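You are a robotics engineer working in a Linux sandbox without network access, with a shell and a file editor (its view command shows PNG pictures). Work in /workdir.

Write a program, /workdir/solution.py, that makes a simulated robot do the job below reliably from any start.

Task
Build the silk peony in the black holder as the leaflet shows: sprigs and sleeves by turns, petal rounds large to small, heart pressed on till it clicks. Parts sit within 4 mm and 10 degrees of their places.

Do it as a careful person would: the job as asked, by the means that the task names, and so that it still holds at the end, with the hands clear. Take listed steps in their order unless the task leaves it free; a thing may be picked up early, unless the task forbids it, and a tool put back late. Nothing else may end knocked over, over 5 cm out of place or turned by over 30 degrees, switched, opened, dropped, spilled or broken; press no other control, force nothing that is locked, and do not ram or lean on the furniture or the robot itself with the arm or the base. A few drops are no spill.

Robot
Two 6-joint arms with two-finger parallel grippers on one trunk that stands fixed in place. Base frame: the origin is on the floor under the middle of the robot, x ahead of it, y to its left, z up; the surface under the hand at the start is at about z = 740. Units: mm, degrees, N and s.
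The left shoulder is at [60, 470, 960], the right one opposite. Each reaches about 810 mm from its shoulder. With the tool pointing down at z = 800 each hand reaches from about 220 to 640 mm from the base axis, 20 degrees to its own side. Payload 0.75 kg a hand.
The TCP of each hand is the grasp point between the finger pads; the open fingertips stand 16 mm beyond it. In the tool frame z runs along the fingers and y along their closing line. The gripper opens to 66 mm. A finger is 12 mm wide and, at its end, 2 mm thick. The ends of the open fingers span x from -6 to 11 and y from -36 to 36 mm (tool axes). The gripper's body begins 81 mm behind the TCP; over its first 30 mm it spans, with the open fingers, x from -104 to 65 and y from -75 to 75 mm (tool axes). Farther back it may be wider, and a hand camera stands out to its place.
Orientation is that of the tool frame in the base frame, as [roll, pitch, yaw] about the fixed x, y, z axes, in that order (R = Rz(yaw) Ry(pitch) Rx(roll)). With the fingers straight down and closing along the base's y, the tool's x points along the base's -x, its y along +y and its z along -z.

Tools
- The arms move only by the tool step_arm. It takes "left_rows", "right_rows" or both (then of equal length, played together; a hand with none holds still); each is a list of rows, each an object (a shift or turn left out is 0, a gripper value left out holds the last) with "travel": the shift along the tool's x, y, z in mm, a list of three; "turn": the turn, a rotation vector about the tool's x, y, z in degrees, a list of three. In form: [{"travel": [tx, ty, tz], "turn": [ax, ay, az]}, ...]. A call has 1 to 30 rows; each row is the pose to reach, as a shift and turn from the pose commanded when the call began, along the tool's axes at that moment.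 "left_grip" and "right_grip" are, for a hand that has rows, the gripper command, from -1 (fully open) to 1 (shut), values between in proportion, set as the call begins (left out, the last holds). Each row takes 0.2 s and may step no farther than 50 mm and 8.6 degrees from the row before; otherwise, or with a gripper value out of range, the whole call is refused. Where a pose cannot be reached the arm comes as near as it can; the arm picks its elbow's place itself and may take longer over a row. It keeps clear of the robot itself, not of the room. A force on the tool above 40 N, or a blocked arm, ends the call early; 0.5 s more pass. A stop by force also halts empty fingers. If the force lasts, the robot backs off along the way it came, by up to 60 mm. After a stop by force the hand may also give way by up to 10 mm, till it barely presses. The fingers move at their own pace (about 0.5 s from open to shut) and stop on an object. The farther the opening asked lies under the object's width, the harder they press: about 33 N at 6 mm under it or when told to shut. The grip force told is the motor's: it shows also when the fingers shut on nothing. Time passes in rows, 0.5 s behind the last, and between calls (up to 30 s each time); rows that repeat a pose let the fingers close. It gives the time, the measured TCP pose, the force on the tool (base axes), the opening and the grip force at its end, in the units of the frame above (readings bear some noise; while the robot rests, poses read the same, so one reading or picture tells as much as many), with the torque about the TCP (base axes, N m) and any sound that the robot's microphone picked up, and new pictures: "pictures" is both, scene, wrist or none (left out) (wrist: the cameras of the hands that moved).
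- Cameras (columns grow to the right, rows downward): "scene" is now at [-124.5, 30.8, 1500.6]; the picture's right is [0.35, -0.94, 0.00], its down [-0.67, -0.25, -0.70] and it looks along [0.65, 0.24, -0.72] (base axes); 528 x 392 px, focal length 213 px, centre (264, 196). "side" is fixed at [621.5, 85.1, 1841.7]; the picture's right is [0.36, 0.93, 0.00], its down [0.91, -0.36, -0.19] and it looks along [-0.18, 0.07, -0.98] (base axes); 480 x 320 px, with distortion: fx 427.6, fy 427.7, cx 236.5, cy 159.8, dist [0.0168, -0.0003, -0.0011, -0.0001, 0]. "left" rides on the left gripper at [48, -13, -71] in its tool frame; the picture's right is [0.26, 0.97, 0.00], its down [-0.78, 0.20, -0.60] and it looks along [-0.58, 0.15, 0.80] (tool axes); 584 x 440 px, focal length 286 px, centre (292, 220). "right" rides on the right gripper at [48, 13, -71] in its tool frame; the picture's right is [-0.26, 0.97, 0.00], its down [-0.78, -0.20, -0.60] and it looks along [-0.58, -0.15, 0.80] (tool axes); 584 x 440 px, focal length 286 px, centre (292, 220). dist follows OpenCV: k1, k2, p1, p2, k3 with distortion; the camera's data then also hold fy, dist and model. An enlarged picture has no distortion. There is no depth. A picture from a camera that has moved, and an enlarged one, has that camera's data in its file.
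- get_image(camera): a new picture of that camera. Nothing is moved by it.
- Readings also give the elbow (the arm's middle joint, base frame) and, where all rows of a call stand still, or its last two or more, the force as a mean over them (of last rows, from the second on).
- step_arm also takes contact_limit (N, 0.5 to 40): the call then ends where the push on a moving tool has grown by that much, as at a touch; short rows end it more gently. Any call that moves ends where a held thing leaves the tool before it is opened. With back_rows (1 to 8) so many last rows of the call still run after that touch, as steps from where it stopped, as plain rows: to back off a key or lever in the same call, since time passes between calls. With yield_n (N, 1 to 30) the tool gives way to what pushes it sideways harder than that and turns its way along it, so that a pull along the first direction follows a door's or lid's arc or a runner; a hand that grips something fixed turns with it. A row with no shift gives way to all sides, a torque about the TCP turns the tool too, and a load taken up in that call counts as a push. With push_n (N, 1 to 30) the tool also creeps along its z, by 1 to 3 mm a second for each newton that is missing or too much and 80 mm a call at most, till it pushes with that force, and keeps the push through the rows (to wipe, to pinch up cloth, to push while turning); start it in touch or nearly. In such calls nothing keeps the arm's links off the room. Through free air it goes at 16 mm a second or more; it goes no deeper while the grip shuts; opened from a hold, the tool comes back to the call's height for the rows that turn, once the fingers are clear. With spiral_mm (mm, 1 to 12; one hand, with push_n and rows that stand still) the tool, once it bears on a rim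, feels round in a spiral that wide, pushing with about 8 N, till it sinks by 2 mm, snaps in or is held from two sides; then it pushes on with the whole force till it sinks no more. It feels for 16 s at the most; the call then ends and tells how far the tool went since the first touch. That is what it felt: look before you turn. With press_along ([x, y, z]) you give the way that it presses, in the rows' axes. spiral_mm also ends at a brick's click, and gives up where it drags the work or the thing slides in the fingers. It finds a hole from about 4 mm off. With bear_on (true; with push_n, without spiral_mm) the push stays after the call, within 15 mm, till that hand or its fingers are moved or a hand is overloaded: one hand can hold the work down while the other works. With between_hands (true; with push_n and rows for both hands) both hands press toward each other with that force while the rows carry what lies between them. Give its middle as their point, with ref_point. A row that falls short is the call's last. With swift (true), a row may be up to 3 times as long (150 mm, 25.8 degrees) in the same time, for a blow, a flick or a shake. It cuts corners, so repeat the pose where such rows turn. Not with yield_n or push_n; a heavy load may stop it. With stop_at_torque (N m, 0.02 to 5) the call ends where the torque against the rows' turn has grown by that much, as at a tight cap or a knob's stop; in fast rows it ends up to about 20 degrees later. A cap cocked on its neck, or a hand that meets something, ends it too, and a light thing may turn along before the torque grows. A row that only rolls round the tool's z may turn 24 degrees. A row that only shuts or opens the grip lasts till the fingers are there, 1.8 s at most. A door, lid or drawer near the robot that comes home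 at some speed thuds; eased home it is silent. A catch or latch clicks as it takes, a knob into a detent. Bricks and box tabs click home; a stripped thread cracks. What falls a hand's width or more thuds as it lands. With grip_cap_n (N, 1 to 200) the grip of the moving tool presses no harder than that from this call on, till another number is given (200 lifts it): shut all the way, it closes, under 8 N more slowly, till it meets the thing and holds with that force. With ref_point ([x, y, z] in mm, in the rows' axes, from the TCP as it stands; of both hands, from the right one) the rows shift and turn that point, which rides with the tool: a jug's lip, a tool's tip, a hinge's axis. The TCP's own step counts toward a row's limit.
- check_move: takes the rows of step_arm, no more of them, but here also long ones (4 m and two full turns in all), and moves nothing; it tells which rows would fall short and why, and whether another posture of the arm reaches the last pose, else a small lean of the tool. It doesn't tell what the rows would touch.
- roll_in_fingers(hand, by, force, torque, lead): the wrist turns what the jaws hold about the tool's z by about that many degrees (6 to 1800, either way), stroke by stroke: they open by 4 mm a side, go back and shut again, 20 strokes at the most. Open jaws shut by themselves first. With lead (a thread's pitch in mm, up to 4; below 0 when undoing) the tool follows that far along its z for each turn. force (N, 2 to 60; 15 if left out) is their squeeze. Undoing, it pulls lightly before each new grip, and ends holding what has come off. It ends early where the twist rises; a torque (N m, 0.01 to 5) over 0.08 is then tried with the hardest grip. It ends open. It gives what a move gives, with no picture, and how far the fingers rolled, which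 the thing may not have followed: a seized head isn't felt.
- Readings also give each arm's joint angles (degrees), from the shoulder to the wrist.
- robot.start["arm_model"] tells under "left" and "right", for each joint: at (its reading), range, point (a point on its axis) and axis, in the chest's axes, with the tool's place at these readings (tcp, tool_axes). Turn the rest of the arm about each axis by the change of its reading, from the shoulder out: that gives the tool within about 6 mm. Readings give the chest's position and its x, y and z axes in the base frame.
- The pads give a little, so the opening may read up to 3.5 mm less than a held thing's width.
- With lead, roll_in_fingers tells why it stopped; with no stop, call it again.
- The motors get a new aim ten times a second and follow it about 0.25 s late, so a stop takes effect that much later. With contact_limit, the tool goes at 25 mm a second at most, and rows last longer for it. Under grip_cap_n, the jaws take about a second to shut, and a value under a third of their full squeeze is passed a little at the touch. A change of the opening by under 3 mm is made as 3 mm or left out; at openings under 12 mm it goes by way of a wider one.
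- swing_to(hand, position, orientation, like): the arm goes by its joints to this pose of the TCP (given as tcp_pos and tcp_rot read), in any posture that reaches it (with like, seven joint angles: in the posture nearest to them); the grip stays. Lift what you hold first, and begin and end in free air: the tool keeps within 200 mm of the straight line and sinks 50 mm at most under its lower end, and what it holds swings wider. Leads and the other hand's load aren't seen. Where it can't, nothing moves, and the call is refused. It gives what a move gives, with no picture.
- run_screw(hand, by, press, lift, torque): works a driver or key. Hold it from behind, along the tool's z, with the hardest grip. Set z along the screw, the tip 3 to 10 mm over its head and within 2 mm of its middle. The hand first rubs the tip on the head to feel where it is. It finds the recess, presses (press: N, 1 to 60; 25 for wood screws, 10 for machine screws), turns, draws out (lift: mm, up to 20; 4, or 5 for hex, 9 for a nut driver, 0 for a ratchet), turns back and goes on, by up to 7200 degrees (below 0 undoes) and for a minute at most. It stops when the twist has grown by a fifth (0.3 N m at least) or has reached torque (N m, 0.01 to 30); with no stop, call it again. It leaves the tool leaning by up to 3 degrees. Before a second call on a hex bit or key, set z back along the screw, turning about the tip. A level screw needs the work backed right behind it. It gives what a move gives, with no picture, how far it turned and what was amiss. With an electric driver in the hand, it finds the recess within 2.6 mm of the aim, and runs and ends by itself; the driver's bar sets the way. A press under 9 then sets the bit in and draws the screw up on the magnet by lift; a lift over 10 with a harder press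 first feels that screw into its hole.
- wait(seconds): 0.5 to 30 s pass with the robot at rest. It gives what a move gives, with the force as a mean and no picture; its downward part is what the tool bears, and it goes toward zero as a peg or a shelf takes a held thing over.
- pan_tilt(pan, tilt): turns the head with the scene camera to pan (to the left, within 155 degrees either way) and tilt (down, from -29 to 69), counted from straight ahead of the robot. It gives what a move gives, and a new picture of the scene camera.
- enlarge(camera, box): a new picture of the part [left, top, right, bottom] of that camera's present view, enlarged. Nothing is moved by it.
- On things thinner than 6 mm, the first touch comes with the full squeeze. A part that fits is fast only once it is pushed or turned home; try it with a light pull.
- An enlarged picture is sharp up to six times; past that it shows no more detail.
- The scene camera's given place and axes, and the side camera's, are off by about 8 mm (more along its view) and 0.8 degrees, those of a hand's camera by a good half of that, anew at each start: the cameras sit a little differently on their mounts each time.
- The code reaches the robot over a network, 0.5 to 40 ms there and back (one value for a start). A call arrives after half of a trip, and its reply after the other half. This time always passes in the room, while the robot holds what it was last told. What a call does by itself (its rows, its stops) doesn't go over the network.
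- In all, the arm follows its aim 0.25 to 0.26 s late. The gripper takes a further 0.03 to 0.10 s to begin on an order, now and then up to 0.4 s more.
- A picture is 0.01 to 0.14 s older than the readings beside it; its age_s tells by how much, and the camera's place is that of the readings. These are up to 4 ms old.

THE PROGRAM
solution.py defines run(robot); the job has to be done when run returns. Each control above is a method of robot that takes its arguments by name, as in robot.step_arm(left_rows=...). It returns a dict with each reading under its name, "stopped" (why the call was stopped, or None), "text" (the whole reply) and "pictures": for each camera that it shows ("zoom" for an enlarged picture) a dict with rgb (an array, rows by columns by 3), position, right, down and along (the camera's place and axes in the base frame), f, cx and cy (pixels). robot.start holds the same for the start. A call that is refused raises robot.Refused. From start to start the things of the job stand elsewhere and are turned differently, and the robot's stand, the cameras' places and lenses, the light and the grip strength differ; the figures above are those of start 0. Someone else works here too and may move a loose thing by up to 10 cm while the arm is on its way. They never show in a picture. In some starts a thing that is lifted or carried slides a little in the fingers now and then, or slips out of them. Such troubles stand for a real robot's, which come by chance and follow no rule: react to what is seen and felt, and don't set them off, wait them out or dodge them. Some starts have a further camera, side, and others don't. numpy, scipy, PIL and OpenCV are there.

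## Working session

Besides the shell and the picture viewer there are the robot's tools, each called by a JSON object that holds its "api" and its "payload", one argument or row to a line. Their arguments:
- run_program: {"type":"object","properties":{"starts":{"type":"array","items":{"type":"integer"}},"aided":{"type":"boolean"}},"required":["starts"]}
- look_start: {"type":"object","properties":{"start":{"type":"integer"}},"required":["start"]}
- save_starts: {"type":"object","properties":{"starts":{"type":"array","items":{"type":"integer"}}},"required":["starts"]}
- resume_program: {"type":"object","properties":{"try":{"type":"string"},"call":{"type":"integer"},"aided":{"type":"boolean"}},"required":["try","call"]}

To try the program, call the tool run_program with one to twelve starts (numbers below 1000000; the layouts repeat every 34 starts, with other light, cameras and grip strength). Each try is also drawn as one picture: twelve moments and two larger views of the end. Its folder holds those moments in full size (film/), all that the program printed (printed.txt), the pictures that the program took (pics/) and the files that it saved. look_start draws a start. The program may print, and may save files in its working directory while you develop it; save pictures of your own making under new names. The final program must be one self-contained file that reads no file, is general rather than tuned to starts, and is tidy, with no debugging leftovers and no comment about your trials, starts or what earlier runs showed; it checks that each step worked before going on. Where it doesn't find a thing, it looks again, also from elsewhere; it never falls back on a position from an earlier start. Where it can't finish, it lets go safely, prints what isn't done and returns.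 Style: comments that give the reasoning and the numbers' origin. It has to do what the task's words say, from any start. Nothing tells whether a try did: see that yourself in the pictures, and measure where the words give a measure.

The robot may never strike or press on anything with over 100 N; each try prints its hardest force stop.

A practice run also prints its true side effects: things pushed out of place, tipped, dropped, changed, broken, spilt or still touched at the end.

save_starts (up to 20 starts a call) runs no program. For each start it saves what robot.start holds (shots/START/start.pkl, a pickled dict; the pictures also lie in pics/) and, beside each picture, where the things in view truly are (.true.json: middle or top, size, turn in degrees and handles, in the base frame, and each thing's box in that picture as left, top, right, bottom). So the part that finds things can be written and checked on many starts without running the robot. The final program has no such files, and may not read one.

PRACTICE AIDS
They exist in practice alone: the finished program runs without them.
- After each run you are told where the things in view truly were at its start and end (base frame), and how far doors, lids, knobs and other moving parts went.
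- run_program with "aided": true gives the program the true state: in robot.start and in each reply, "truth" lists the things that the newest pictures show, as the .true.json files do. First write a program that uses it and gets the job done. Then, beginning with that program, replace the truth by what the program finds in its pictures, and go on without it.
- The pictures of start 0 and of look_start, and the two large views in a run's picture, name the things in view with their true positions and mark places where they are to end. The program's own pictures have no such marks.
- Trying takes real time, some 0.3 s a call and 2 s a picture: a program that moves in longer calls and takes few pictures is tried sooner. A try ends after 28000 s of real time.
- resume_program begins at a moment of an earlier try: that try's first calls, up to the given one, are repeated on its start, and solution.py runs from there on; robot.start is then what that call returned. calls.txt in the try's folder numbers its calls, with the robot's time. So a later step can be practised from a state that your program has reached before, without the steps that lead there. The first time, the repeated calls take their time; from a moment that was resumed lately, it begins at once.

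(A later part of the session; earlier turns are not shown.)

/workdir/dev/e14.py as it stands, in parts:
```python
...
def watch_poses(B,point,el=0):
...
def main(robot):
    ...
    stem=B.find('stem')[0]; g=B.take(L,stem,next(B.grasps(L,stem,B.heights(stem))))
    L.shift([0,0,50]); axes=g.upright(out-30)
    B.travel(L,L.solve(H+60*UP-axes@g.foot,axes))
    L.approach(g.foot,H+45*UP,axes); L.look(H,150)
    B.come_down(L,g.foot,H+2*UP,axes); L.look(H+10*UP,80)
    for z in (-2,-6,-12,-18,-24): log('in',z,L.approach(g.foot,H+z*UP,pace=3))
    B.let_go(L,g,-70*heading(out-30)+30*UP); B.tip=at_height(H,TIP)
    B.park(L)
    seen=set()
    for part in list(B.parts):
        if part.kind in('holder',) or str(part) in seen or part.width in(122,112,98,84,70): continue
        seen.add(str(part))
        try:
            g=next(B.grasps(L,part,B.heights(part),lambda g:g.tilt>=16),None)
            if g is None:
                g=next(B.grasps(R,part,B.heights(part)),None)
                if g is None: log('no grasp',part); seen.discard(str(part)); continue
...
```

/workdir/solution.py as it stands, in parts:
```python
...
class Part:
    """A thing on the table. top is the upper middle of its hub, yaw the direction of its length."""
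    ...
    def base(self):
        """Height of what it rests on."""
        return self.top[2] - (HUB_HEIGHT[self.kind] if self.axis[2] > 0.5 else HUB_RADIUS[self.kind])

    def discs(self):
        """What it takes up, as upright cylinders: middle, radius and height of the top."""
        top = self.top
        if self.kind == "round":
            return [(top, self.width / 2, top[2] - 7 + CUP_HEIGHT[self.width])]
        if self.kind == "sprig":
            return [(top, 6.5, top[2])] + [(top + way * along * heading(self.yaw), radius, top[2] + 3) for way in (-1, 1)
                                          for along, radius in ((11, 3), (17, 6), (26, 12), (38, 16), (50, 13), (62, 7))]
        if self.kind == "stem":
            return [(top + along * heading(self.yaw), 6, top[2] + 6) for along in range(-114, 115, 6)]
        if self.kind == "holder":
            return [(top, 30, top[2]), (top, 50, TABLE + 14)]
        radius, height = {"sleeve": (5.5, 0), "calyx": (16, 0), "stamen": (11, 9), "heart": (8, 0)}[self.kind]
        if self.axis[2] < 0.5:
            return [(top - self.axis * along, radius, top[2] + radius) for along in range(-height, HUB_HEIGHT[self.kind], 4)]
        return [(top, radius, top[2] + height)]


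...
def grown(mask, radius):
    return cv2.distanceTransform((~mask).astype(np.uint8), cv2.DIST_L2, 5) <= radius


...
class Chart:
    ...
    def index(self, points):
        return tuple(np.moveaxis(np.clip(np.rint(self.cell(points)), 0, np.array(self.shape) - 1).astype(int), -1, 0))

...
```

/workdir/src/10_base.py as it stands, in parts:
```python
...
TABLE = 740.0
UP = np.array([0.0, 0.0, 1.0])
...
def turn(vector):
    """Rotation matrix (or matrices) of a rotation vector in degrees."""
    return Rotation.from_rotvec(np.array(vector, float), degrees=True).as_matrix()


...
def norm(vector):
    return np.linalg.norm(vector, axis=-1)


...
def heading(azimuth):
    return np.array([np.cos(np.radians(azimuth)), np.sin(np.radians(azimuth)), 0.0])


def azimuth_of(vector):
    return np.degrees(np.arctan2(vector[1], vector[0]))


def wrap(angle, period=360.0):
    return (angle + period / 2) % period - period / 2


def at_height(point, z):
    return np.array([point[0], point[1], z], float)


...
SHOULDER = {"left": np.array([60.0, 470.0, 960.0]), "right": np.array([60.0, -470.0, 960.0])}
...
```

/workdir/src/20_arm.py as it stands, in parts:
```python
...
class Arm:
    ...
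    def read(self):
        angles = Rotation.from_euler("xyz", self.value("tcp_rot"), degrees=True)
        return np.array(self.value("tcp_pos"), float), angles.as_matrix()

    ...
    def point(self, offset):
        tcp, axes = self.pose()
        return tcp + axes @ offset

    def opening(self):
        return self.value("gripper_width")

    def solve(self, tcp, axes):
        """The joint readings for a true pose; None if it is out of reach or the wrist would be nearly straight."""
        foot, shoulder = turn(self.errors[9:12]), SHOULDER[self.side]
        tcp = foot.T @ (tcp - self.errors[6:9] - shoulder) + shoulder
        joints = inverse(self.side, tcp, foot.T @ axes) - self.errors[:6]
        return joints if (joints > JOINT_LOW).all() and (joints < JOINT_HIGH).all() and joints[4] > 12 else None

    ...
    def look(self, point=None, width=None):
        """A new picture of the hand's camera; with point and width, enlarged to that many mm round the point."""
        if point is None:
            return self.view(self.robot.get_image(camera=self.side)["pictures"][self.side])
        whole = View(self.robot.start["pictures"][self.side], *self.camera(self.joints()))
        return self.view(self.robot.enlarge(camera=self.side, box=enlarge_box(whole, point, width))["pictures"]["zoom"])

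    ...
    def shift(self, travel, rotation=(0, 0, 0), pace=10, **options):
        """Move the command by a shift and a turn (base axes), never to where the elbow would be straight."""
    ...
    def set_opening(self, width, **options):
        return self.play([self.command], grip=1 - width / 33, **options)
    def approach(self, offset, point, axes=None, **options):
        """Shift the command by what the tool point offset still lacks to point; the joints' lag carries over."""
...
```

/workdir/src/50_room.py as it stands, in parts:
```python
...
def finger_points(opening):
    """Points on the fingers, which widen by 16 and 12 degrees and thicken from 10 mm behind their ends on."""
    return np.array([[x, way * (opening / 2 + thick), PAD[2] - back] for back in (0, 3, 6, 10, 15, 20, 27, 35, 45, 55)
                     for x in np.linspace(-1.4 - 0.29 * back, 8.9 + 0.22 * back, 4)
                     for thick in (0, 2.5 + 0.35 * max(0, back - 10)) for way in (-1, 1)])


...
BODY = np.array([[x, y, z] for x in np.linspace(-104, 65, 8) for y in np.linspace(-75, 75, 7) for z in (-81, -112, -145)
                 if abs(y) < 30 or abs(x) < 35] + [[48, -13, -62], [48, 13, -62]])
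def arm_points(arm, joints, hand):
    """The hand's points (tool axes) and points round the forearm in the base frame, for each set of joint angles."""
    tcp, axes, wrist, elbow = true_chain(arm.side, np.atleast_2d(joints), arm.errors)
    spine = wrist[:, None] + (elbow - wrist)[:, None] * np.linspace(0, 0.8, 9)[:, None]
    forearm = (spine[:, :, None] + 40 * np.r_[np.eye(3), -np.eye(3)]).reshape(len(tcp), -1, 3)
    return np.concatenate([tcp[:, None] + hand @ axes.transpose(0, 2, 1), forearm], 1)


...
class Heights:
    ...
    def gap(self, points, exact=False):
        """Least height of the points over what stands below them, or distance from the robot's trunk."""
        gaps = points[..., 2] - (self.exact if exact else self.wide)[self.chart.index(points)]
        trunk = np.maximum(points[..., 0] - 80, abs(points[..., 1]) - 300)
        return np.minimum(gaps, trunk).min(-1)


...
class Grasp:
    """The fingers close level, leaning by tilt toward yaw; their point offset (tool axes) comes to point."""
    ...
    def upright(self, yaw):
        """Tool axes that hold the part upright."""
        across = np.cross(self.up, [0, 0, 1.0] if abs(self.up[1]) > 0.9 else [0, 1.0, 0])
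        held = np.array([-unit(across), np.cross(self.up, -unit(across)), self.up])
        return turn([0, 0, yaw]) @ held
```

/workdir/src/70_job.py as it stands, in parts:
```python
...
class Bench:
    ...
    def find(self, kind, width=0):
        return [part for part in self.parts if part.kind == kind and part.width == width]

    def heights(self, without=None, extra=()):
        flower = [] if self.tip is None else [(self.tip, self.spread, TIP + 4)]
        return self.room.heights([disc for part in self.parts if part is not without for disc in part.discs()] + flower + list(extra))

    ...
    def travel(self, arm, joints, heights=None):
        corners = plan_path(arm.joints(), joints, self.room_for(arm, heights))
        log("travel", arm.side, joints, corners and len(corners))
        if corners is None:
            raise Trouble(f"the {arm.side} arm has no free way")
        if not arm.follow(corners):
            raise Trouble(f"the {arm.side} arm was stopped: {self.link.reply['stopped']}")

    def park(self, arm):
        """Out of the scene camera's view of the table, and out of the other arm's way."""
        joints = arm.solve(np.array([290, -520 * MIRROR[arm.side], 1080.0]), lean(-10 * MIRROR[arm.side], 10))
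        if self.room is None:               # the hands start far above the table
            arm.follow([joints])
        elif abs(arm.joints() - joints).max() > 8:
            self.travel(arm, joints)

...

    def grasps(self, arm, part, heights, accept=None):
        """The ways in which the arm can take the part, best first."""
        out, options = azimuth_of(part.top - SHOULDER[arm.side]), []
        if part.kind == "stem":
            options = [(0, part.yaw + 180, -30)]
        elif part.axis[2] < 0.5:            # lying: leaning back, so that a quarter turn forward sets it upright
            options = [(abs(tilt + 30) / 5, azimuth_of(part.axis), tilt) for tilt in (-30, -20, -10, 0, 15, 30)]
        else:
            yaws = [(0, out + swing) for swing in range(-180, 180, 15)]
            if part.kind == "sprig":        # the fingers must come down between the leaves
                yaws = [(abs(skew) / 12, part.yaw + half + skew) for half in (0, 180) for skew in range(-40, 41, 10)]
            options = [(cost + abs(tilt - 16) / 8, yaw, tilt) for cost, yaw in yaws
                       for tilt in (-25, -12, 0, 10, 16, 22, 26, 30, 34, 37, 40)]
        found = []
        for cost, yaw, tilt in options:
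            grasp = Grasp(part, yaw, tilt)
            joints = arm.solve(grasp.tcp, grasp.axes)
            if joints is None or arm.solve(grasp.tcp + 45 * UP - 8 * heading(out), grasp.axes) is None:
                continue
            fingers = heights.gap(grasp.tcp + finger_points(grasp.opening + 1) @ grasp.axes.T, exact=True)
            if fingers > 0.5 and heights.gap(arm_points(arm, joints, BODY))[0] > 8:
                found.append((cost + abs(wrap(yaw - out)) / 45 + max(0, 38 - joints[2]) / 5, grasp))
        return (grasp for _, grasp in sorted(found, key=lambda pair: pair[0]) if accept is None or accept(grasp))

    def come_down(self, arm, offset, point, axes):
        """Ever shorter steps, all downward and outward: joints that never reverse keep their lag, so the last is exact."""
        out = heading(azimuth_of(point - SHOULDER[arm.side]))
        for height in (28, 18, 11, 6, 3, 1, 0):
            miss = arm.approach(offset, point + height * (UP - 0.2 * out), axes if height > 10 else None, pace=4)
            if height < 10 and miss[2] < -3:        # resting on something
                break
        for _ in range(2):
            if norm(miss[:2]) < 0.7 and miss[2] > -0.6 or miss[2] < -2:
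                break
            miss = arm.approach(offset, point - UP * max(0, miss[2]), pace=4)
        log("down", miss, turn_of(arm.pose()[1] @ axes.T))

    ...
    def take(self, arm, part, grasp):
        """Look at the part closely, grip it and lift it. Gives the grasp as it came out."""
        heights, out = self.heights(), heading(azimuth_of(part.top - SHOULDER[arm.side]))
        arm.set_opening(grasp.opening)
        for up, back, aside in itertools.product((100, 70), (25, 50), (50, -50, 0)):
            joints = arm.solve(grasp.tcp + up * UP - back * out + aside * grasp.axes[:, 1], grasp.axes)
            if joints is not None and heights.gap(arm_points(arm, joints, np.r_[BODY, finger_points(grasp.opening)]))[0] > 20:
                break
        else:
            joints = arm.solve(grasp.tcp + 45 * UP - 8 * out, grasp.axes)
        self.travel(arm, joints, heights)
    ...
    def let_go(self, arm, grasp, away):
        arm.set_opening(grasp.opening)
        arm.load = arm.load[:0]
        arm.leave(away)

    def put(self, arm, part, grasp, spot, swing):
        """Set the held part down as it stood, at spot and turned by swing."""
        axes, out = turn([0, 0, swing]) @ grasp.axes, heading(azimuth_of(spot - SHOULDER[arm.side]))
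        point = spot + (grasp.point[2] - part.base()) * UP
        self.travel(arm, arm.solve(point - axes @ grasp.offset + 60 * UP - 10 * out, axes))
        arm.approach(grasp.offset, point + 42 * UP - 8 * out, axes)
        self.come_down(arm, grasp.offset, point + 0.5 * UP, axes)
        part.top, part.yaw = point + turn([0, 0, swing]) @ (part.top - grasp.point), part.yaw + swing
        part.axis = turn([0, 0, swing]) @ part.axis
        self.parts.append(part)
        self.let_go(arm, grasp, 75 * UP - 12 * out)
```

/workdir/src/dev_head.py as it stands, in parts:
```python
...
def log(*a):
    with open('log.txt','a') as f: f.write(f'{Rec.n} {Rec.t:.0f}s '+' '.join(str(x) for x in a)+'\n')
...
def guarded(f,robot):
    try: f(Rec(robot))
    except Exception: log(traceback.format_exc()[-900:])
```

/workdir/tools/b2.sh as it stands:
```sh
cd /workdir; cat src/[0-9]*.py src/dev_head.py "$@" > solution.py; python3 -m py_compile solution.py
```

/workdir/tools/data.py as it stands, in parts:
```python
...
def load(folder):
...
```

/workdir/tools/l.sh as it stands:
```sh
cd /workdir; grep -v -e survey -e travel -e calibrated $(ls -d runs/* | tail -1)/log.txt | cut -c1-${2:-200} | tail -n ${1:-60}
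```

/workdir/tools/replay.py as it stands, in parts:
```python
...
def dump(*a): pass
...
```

```bash
cd /workdir; python3 - <<'E'
s=open('src/70_job.py').read()
a=s.index('    def grasps('); b=s.index('    def come_down(')
s=s[:a]+'''    def fits(self, arm, grasp, heights, elbow):
        """Whether the arm gets to the grasp and out again, its elbow bent by that much at least, touching nothing."""
        joints = arm.solve(grasp.tcp, grasp.axes)
        return (joints is not None and joints[2] > elbow
                and heights.gap(grasp.tcp + finger_points(grasp.opening + 1) @ grasp.axes.T, exact=True) > 0.5
                and heights.gap(arm_points(arm, joints, BODY))[0] > 8
                and arm.solve(grasp.tcp + 45 * UP - 8 * arm.outward(grasp.tcp), grasp.axes) is not None)

    def grasps(self, arm, part, heights, elbows=(36, 22)):
        """The ways in which the arm can take the part, best first."""
        out = azimuth_of(arm.outward(part.top))
        if part.kind == "stem":
            options = [(0, part.yaw + 180, -30)]
        elif part.axis[2] < 0.5:            # lying: leaning back, so that a quarter turn forward sets it upright
            halves = (0, 180) if part.kind == "sleeve" else (0,)
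            options = [(abs(tilt + 30) / 10, azimuth_of(part.axis) + half, tilt) for half in halves for tilt in (-30, -15, 0, 15, 30)]
        else:
            yaws = [(0, out + swing) for swing in range(-180, 180, 15)]
            if part.kind == "sprig":        # the fingers must come down between the leaves
                yaws = [(abs(skew) / 12, part.yaw + half + skew) for half in (0, 180) for skew in range(-40, 41, 10)]
            options = [(cost + abs(tilt - 18) / 8, yaw, tilt) for cost, yaw in yaws for tilt in (-25, -12, 0, 10, 18, 24, 30, 34, 37, 40)]
        options.sort(key=lambda option: option[0] + abs(wrap(option[1] - out)) / 45)
        if norm((part.top - SHOULDER[arm.side])[:2]) < 770:
            for elbow, (_, yaw, tilt) in itertools.product(elbows, options):
                if self.fits(arm, grasp := Grasp(part, yaw, tilt), heights, elbow):
                    yield grasp

'''+s[b:]
s=s.replace("out = heading(azimuth_of(point - SHOULDER[arm.side]))","out = arm.outward(point)").replace("heading(azimuth_of(part.top - SHOULDER[arm.side]))","arm.outward(part.top)")
a=s.index('    def put(')
s=s[:a]+'''    def free_place(self, arm, part, grasp, heights, wanted):
        """The part as it would stand on the nearest bare spot that is wanted, and the swing of the hand that puts it there."""
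        chart = self.room.chart
        bare = self.room.table & ~grown(~self.room.table, 28) & (heights.exact == TABLE)   # the table's edge shows 25 mm too near
        room = cv2.distanceTransform(bare.astype(np.uint8), cv2.DIST_L2, 5)
        spots = at_height([0, 0], TABLE) + chart.points[::14, ::14].reshape(-1, 3) * [1, 1, 0]
        reach = np.array([norm((spots - SHOULDER[side])[:, :2]) for side in (arm.side, "left")])
        cost = norm(spots - part.top) + 2 * np.maximum(0, reach - 560).sum(0) + 6 * np.maximum(0, 45 - room[chart.index(spots)])
        usable = (reach < 680).all(0) & (room[chart.index(spots)] > 22)
        swings = sorted(range(-180, 180, 15), key=abs)
        for spot, swing in itertools.product(spots[usable][np.argsort(cost[usable])][:150], swings):
            moved = part.moved(spot, swing)
            if (all(room[chart.index(middle)] > radius + 9 for middle, radius, _ in moved.discs())
                    and self.fits(arm, Grasp(moved, grasp.yaw + swing, grasp.tilt), heights, 32) and wanted(moved)):
                return moved, swing
        return None

    def put(self, arm, grasp, moved, swing):
        """Set the held part down as it stood."""
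        goal, out = Grasp(moved, grasp.yaw + swing, grasp.tilt), arm.outward(moved.top)
        self.travel(arm, arm.solve(goal.tcp + 45 * UP - 8 * out, goal.axes))
        self.come_down(arm, goal.offset, goal.point + 0.4 * UP, goal.axes)
        self.parts.append(moved)
        self.let_go(arm, grasp, 75 * UP - 12 * out)


'''
open('src/70_job.py','w').write(s)
s=open('src/30_survey.py').read()
s=s.replace('''    def discs(self):''','''    def moved(self, spot, swing):
        part = Part(self.kind, spot + UP * (self.top[2] - self.base()), self.yaw + swing, self.width)
        part.axis = turn([0, 0, swing]) @ self.axis
        return part

    def discs(self):''')
open('src/30_survey.py','w').write(s)
s=open('src/20_arm.py').read()
s=s.replace('''    def opening(self):''','''    def outward(self, point):
        return heading(azimuth_of(point - SHOULDER[self.side]))

    def opening(self):''')
open('src/20_arm.py','w').write(s)
s=open('dev/e14.py').read()
a=s.index('    seen=set()')
s=s[:a]+'''    def left_grasp(part): return next((g for g in B.grasps(L,part,B.heights(part)) if g.tilt>=18),None)
    for kind in ('sleeve','calyx','heart','stamen','sprig'):
        part=B.find(kind)[0]
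        try:
            g=left_grasp(part)
            if g is None:
                g=next(B.grasps(R,part,B.heights(part)),None)
                if g is None: log('no grasp',part); continue
                place=B.free_place(R,part,g,B.heights(part),left_grasp); log('place',place[0].top,place[1])
                B.park(L); g=B.take(R,part,g)
                B.put(R,g,*place); B.park(R); R.set_opening(66); part=place[0]
                g=left_grasp(part)
            g=B.take(L,part,g); axes=g.upright(out)
            B.travel(L,L.solve(B.tip+50*UP-axes@g.foot,axes)); L.approach(g.foot,B.tip+38*UP,axes); log('hover',part,L.approach(g.foot,B.tip+30*UP))
            L.look(L.point(g.foot),60)
            for q in watch_poses(B,B.tip+5*UP)+watch_poses(B,B.tip+5*UP,15)[1:]:
                B.travel(R,q); R.look(B.tip+20*UP,80); dump('foot',L.point(g.foot),B.tip,str(part))
            B.park(R); L.shift([0,0,40])
            B.put(L,g,*B.free_place(L,part,g,B.heights(),lambda m:m.top[1]>300))
        except Trouble as e: log('TROUBLE',e); L.set_opening(30); R.set_opening(66); L.load=R.load=L.load[:0]
def run(robot): guarded(main,robot)
'''
open('dev/e14.py','w').write(s)
s=open('src/70_job.py').read().replace("[:150], swings)","[:600], swings)"); open('src/70_job.py','w').write(s)
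E
sh tools/b2.sh dev/e14.py
```

```text
(no output)
```

{"api": "run_program", "payload": {
  "starts": [21]
}}

```text
start 21: the program ran to its end; ended at 476 s after 328 calls; force stops 0; side effects: none; picture: runs/031_start21/film.png
truly, at the start (base frame, mm): stem holder middle [490.0, 196.0, 760.0], turned -102.0 degrees; flower stem middle [342.0, 254.0, 757.0], turned 176.0 degrees; leaf sprig middle [432.0, -104.0, 746.0], turned -86.0 degrees; stem sleeve middle [398.0, 112.0, 751.0], turned -144.0 degrees; leaf sprig middle [495.0, -130.0, 746.0], turned -91.0 degrees; stem sleeve middle [402.0, -53.0, 745.0], turned -105.0 degrees; leaf sprig middle [598.0, -111.0, 746.0], turned 124.0 degrees; stem sleeve middle [441.0, -275.0, 751.0], turned -160.0 degrees; calyx middle [548.0, -301.0, 746.0], turned -45.0 degrees; petal round middle [620.0, 468.0, 747.0], turned -94.0 degrees; petal round middle [463.0, 345.0, 751.0], turned -65.0 degrees; petal round middle [412.0, 492.0, 754.0], turned 174.0 degrees; petal round middle [607.0, 332.0, 754.0], turned 148.0 degrees; petal round middle [624.0, 9.0, 753.0], turned -2.0 degrees; petal round middle [436.0, 24.0, 752.0], turned -91.0 degrees; petal round middle [529.0, 64.0, 750.0], turned 150.0 degrees
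truly, at the end (base frame, mm): stem holder middle [490.0, 196.0, 760.0], turned -102.0 degrees; flower stem middle [490.0, 197.0, 868.0], turned -73.0 degrees; leaf sprig middle [432.0, -104.0, 746.0], turned -86.0 degrees; leaf sprig middle [495.0, -130.0, 746.0], turned -91.0 degrees; stem sleeve middle [402.0, -53.0, 745.0], turned -105.0 degrees; leaf sprig middle [589.0, -188.0, 746.0], turned 122.0 degrees; calyx middle [493.0, -50.0, 746.0], turned -33.0 degrees; petal round middle [620.0, 468.0, 747.0], turned -94.0 degrees; petal round middle [463.0, 345.0, 751.0], turned -65.0 degrees; petal round middle [412.0, 492.0, 754.0], turned 174.0 degrees; petal round middle [607.0, 332.0, 754.0], turned 148.0 degrees; petal round middle [624.0, 9.0, 753.0], turned -2.0 degrees; petal round middle [436.0, 24.0, 752.0], turned -91.0 degrees; petal round middle [529.0, 64.0, 750.0], turned 150.0 degrees; stamen ring middle [554.0, 401.0, 748.0], turned 112.0 degrees; flower heart middle [538.0, 304.0, 748.0], turned 82.0 degrees
```

```bash
sh /workdir/tools/l.sh 90 130 | tail -n +2
```

```text
83 125s down [0.19 0.04 0.94] [-0.23 -0.43  0.05]
84 126s gripped stem 9.6 265.86166290427263 -30 [-0.87 -0.   -0.5 ] [49.59  0.66 33.53]
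97 142s down [ 0.24 -0.02  0.65] [ 0.22  0.32 -0.05]
99 143s in -2 [-0.68 -0.11 -0.62]
100 144s in -6 [-0.56  0.72 -1.09]
101 145s in -12 [0.31 0.67 1.  ]
102 146s in -18 [ 0.48  0.47 -0.25]
103 147s in -24 [ 0.7   0.44 -0.18]
106 154s place [484. -18. 762.] 0
111 162s inspect sleeve [ 432.32 -274.97  759.99] [ 1.41 -0.26 -2.32] 0.04242666241108074
118 168s down [-0.24 -0.06 -0.07] [-0.19  0.03 -0.29]
119 169s gripped sleeve 9.6 27.76767678306364 18 [-0.31 -0.   -0.95] [ 7.75 -0.21 25.72]
129 180s down [0.1  0.02 0.85] [ 0.46 -0.6   0.3 ]
138 198s inspect sleeve [484.6  -17.54 761.82] [ 0.6   0.46 -0.18] 0.12627032224236184
147 206s down [-0.59  0.81 -0.57] [-0.04 -0.33 -0.06]
148 207s gripped sleeve 9.3 -49.014175695411026 24 [-0.41  0.   -0.91] [ 9.76  0.04 24.07]
153 213s hover sleeve [ 0.45 -0.3  -2.25]
172 245s down [-2.52  1.56 -1.01] [ 0.07 -0.28 -0.12]
174 248s place [484. -18. 752.] 0
180 259s inspect calyx [ 537.46 -301.05  752.46] [-0.63 -0.42  0.27] 0.004878667810474887
185 264s down [-3.22  0.19 -3.76] [ 0.29 -0.74  0.32]
186 265s gripped calyx 11.2 19.50730370872303 18 [-0.32  0.01 -0.95] [ 9.63  0.81 25.42]
195 276s down [-0.83 -1.34 -3.53] [ 0.45 -0.18  0.44]
204 293s inspect calyx [477.88 -25.38 751.36] [-6.12 -7.38 -0.64] 0.05027164656581741
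209 299s down [-2.26  2.88 -5.39] [-0.93 -0.51 -0.16]
210 300s gripped calyx 0.0 -49.014175695411026 24 [-0.42 -0.01 -0.91] [13.45  0.14 26.79]
212 301s TROUBLE the calyx did not stay in the fingers
214 303s place [484. -18. 756.] 0
221 319s inspect heart [ 442.57 -202.98  755.17] [ 0.85  0.13 -0.83] 0.056271336586104254
228 326s down [-0.11 -0.51 -0.04] [-0.24 -0.31 -0.04]
229 326s gripped heart 14.6 34.96049315342509 18 [-0.31 -0.01 -0.95] [ 7.64 -0.16 24.89]
239 337s down [-0.4   0.32 -0.54] [ 0.16 -0.01 -0.11]
248 354s inspect heart [484.89 -17.98 756.08] [0.89 0.02 0.08] 0.16127400919005916
257 362s down [-1.17  0.3   0.3 ] [0.06 0.01 0.13]
258 363s gripped heart 14.6 -49.014175695411026 24 [-0.41  0.   -0.91] [ 9.18 -0.83 23.46]
263 369s hover heart [ 1.12 -0.61 -1.24]
282 402s down [-1.52  0.36 -0.56] [ 0.22 -0.27  0.02]
289 414s inspect stamen [587.89  86.99 748.67] [1.77 1.29 2.67] 0.1681848480007268
296 421s down [-0.58  0.93 -2.16] [-0.1  -0.12  0.28]
297 422s gripped stamen 20.1 -6.1454862470702025 30 [-0.5  -0.   -0.86] [ 9.02  0.66 20.25]
302 430s hover stamen [ 0.62 -0.97 -3.07]
318 460s down [-2.69 -0.11 -3.22] [ 0.18 -0.56  0.08]
320 463s place [498.   -4.  748.5] -90
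326 475s TROUBLE the sprig is not where it was
```

```bash
cd /workdir && ls src dev tools runs | head -120 && wc -l src/*.py && cat src/10_base.py src/20_arm.py
```

```text
dev:
calfit.py
calfit2.py
e1.py
e10.py
e11.py
e12.py
e13.py
e14.py
e2.py
e3.py
e4.py
e5.py
e6.py
e7.py
e8.py
e9.py
kin.py
lib0.py
lib1.py
lib2.py
lib3.py

runs:
002_start1
004_start0
005_start0
006_start0
007_start0
008_start0
008_start1
009_start0
010_start1
011_start1
012_start0
012_start1
012_start2
013_start1
014_start1
015_start1
016_start1
017_start1
018_start1
019_start1
020_start1
021_start1
022_start0
022_start1
022_start21
022_start30
022_start5
022_start9
023_start1
024_start0
024_start21
024_start39
024_start9
025_start1
026_start1
027_start1
028_start1
029_start1
030_start1
031_start21

src:
10_base.py
20_arm.py
30_survey.py
40_calibrate.py
50_room.py
70_job.py
dev_head.py

tools:
b.sh
b2.sh
data.py
env.py
l.sh
mont.py
pics.py
plot.py
replay.py
tcal.py
truth.py
tsurvey.py
  110 src/10_base.py
  191 src/20_arm.py
  252 src/30_survey.py
  121 src/40_calibrate.py
  154 src/50_room.py
  223 src/70_job.py
   26 src/dev_head.py
 1077 total
import itertools

import cv2
import numpy as np
from scipy import ndimage
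from scipy.optimize import least_squares
from scipy.spatial import cKDTree
from scipy.spatial.transform import Rotation

TABLE = 740.0
UP = np.array([0.0, 0.0, 1.0])


class Trouble(Exception):
    """A step that could not be done; the text says which and why."""


# ------------------------------------------------------------------ geometry

def turn(vector):
    """Rotation matrix (or matrices) of a rotation vector in degrees."""
    return Rotation.from_rotvec(np.array(vector, float), degrees=True).as_matrix()


def turn_of(matrix):
    return Rotation.from_matrix(matrix).as_rotvec(degrees=True)


def norm(vector):
    return np.linalg.norm(vector, axis=-1)


def unit(vector):
    return np.asarray(vector, float) / norm(vector)[..., None]


def heading(azimuth):
    return np.array([np.cos(np.radians(azimuth)), np.sin(np.radians(azimuth)), 0.0])


def azimuth_of(vector):
    return np.degrees(np.arctan2(vector[1], vector[0]))


def wrap(angle, period=360.0):
    return (angle + period / 2) % period - period / 2


def at_height(point, z):
    return np.array([point[0], point[1], z], float)


def lean(yaw, tilt):
    """Tool axes with the fingers down and leaning toward the azimuth yaw, the hand camera behind them."""
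    return turn([0, 0, yaw]) @ turn([0, -tilt, 0]) @ np.diag([-1.0, 1.0, -1.0])


# ---------------------------------------------------------------- kinematics
# Link lengths and joint ranges are those of robot.start["arm_model"]; the third of its seven joints is locked.

SHOULDER = {"left": np.array([60.0, 470.0, 960.0]), "right": np.array([60.0, -470.0, 960.0])}
MIRROR = {"left": -1.0, "right": 1.0}
UPPER_ARM = np.array([60.0, 0.0, 300.0])
FOREARM, HAND = 300.0, 200.0
FLANGE = np.array([[0, 0, 1.0], [0, 1, 0], [-1, 0, 0]])
# The elbow is straight at 11 degrees; 22 costs only 3 mm of reach and leaves room to correct.
JOINT_LOW = np.array([-165.0, -95.0, 22.0, -160.0, -100.0, -160.0])
JOINT_HIGH = np.array([165.0, 67.0, 160.0, 160.0, 120.0, 160.0])


def about(axis, angle):
    """Rotation matrices about a coordinate axis, for an array of angles."""
    cos, sin = np.cos(np.radians(angle)), np.sin(np.radians(angle))
    i, j = (axis + 1) % 3, (axis + 2) % 3
    matrix = np.zeros(np.shape(angle) + (3, 3))
    matrix[..., axis, axis] = 1
    matrix[..., i, i] = matrix[..., j, j] = cos
    matrix[..., i, j], matrix[..., j, i] = -sin, sin
    return matrix


def forward(side, joints):
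    """TCP, tool axes, wrist and elbow for one set of joint angles or for an array of them."""
    q, mirror = np.moveaxis(np.asarray(joints, float), -1, 0), MIRROR[side]
    axes = about(2, mirror * q[0]) @ about(1, q[1])
    elbow = SHOULDER[side] + axes @ UPPER_ARM
    axes = axes @ about(1, q[2] - 90)
    wrist = elbow + FOREARM * axes[..., 0]
    axes = axes @ about(0, mirror * q[3]) @ about(1, q[4]) @ about(0, mirror * q[5])
    return wrist + HAND * axes[..., 0], axes @ FLANGE, wrist, elbow


def inverse(side, tcp, axes, near=None):
    """Joint angles, elbow up; the wrist is bent down unless near asks otherwise. Too far gives a straight elbow."""
    mirror, upper = MIRROR[side], norm(UPPER_ARM)
    wrist = tcp - HAND * axes[:, 2] - SHOULDER[side]
    waist = azimuth_of(wrist)
    bend = np.arccos(np.clip((wrist @ wrist - upper ** 2 - FOREARM ** 2) / (2 * upper * FOREARM), -1, 1))
    kink = np.arctan2(UPPER_ARM[0], UPPER_ARM[2])
    inner = np.arctan2(FOREARM * np.sin(bend), upper + FOREARM * np.cos(bend))
    shoulder = np.degrees(np.arctan2(norm(wrist[:2]), wrist[2]) - inner - kink)
    elbow = np.degrees(bend + kink)
    rest = (about(2, waist) @ about(1, shoulder + elbow - 90)).T @ axes @ FLANGE.T
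    roll, pitch, spin = np.degrees([np.arctan2(rest[1, 0], -rest[2, 0]), np.arccos(np.clip(rest[0, 0], -1, 1)),
                                    np.arctan2(rest[0, 1], rest[0, 2])])
    plain = np.array([mirror * waist, shoulder, elbow, mirror * roll, pitch, mirror * spin])
    flipped = np.r_[plain[:3], wrap(plain[3] + 180), -pitch, wrap(plain[5] + 180)]
    if near is not None and norm(flipped - near) < norm(plain - near):
        return flipped
    return plain


# ------------------------------------------------------------------ pictures

class View:
    """A picture with the best known place of its camera."""

    def __init__(self, picture, place, axes):
        self.covered, self.joints = None, 0     # of a hand's camera: mask of the fingers, and the arm's joint angles
        self.rgb, self.focal = picture["rgb"], picture["f"]
        self.centre = np.array([picture["cx"], picture["cy"]]) - 0.5     # pixel middles count from 0
        self.place, self.axes = place, axes
        self.size = np.array(self.rgb.shape[1::-1])

    def depth(self, points):
        return (points - self.place) @ self.axes[:, 2]

    def pixel(self, points):
        local = (np.asarray(points, float) - self.place) @ self.axes
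        return self.centre + self.focal * local[..., :2] / np.maximum(local[..., 2:], 1.0)

    def ray(self, pixel):
        flat = (np.asarray(pixel, float) - self.centre) / self.focal
        return unit(np.concatenate([flat, np.ones_like(flat[..., :1])], -1) @ self.axes.T)

    def on_level(self, pixel, z):
        ray = self.ray(pixel)
        return self.place + ray * ((z - self.place[2]) / ray[..., 2:])

    def clear(self, pixel):
        return 1 if self.covered is None else 1 - cv2.remap(self.covered.astype(np.uint8), pixel, None, cv2.INTER_NEAREST)

    def shows(self, points, margin=0):
        pixel = self.pixel(points)
        return ((pixel >= margin) & (pixel <= self.size - 1 - margin)).all(-1)


def told_pose(picture):
    axes = np.array([picture["right"], picture["down"], picture["along"]], float).T
    return np.array(picture["position"], float), Rotation.from_matrix(axes).as_matrix()


def enlarge_box(view, point, width):
    """A box of the picture's own shape round point, about width mm wide there; six times is the sharp limit."""
    half = view.size / 2 * np.clip(width * view.focal / view.depth(point) / view.size[0], 1 / 6, 1)
    middle = np.clip(view.pixel(point), half, view.size - half)
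    return [int(round(v)) for v in np.r_[middle - half, middle + half]]


# ---------------------------------------------------------------------- arms

def true_chain(side, joints, errors):
    """forward() with the arm's errors: six joint offsets, then the shift and the turn of its foot."""
    tcp, axes, wrist, elbow = forward(side, joints + errors[:6])
    foot, shoulder = turn(errors[9:12]), SHOULDER[side]
    tcp, wrist, elbow = ((point - shoulder) @ foot.T + shoulder + errors[6:9] for point in (tcp, wrist, elbow))
    return tcp, foot @ axes, wrist, elbow


class Link:
    """The robot, and its last reply that had readings."""

    def __init__(self, robot):
        self.robot, self.reply = robot, robot.start

    def move(self, control, **arguments):
        self.reply = getattr(self.robot, control)(**arguments)
        return self.reply


class Arm:
    """One arm. Poses in and out are true ones; errors (see calibrate) leads from the readings to them."""

    def __init__(self, link, side):
        self.link, self.robot, self.side = link, link.robot, side
        self.errors = np.zeros(18)          # 12 for true_chain, then the shift and turn of the camera on the hand
        self.command = self.read()          # rows count from the commanded pose, so it is followed here
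        self.load = np.zeros((0, 3))        # points on what the hand holds, in tool axes
        self.white = self.covered = self.corners = None     # see calibrate
        tcp, axes = self.command
        place, camera = told_pose(self.robot.start["pictures"][side])
        self.mount = axes.T @ (place - tcp), axes.T @ camera

    def value(self, name):
        return self.link.reply[f"{self.side}_{name}"]

    def read(self):
        angles = Rotation.from_euler("xyz", self.value("tcp_rot"), degrees=True)
        return np.array(self.value("tcp_pos"), float), angles.as_matrix()

    def joints(self, pose=None):
        """Joint angles of a read pose, which is told more finely than the angles are."""
        return inverse(self.side, *(pose or self.read()), np.delete(self.value("joint angles"), 2))

    def pose(self):
        return true_chain(self.side, self.joints(), self.errors)[:2]

    def point(self, offset):
        tcp, axes = self.pose()
        return tcp + axes @ offset

    def outward(self, point):
        return heading(azimuth_of(point - SHOULDER[self.side]))

    def opening(self):
        return self.value("gripper_width")

    def solve(self, tcp, axes):
        """The joint readings for a true pose; None if it is out of reach or the wrist would be nearly straight."""
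        foot, shoulder = turn(self.errors[9:12]), SHOULDER[self.side]
        tcp = foot.T @ (tcp - self.errors[6:9] - shoulder) + shoulder
        joints = inverse(self.side, tcp, foot.T @ axes) - self.errors[:6]
        return joints if (joints > JOINT_LOW).all() and (joints < JOINT_HIGH).all() and joints[4] > 12 else None

    def camera_on_hand(self, errors):
        return self.mount[0] + errors[12:15], turn(errors[15:18]) @ self.mount[1]

    def camera(self, joints, errors=None):
        errors = self.errors if errors is None else errors
        (tcp, axes), (place, turned) = true_chain(self.side, joints, errors)[:2], self.camera_on_hand(errors)
        return tcp + axes @ place, axes @ turned

    def view(self, picture):
        place, camera = told_pose(picture)
        axes = camera @ self.mount[1].T
        joints = self.joints((place - axes @ self.mount[0], axes))
        view = View(picture, *self.camera(joints))
        view.joints = joints
        return view

    def look(self, point=None, width=None):
        """A new picture of the hand's camera; with point and width, enlarged to that many mm round the point."""
        if point is None:
            return self.view(self.robot.get_image(camera=self.side)["pictures"][self.side])
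        whole = View(self.robot.start["pictures"][self.side], *self.camera(self.joints()))
        return self.view(self.robot.enlarge(camera=self.side, box=enlarge_box(whole, point, width))["pictures"]["zoom"])

    def play(self, poses, grip=None, **options):
        """Command these read poses, one a row. False if the robot stopped on the way."""
        for first in range(0, len(poses), 30):
            tcp, axes = self.command
            options[f"{self.side}_rows"] = [{"travel": (axes.T @ (p - tcp)).tolist(), "turn": turn_of(axes.T @ a).tolist()}
                                            for p, a in poses[first:first + 30]]
            if grip is not None:
                options[f"{self.side}_grip"] = grip
            if self.link.move("step_arm", **options)["stopped"]:
                log("STOP", self.side, self.link.reply["stopped"])
                self.command = self.read()
                return False
            self.command = poses[first:first + 30][-1]
        return True

    def follow(self, corners, pace=40):
        """Go straight in joint space through the corners, at most pace mm and 7 degrees a row, easing in and out."""
        corners = np.array([self.joints(self.command), *corners])
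        fine = np.concatenate([np.linspace(a, b, 40) for a, b in zip(corners, corners[1:])])
        tcp, axes = forward(self.side, fine)[:2]
        steps = np.maximum(norm(np.diff(tcp, axis=0)) / pace, norm(turn_of(axes[:-1].transpose(0, 2, 1) @ axes[1:])) / 7)
        along = np.r_[0, np.cumsum(steps)]
        speeds = np.r_[0.3, 0.6, np.ones(int(max(0, np.ceil(along[-1] - 1.9)))), 0.6, 0.3, 0.1]
        marks = np.cumsum(speeds) / speeds.sum() * along[-1]
        rows = np.stack([np.interp(marks, along, column) for column in fine.T], -1)
        return self.play(list(zip(*forward(self.side, rows)[:2])))

    def shift(self, travel, rotation=(0, 0, 0), pace=10, **options):
        """Move the command by a shift and a turn (base axes), never to where the elbow would be straight."""
        tcp, axes = self.command
        travel, rotation = np.asarray(travel, float), np.asarray(rotation, float)
        count = int(max(1, np.ceil(norm(travel) / pace), np.ceil(norm(rotation) / 5)))
        poses = []
        for part in np.arange(1, count + 1) / count:
            place, turned = tcp + travel * part, turn(rotation * part) @ axes
            wrist = place - HAND * turned[:, 2] - SHOULDER[self.side]
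            poses.append((place - unit(wrist) * max(0, norm(wrist) - 605), turned))
        return self.play(poses, **options)

    def leave(self, travel):
        """Move by travel from where the tool is, whatever lead the command has built up."""
        return self.shift(travel + (self.read()[0] - self.command[0]) * UP, pace=14)

    def set_opening(self, width, **options):
        return self.play([self.command], grip=1 - width / 33, **options)
    def approach(self, offset, point, axes=None, **options):
        """Shift the command by what the tool point offset still lacks to point; the joints' lag carries over."""
        tcp, now = self.pose()
        axes = now if axes is None else axes
        if not self.shift(point - tcp - axes @ offset, turn_of(axes @ now.T), **options):
            raise Trouble(f"the {self.side} arm was stopped: {self.link.reply['stopped']}")
        return point - self.point(offset)
```

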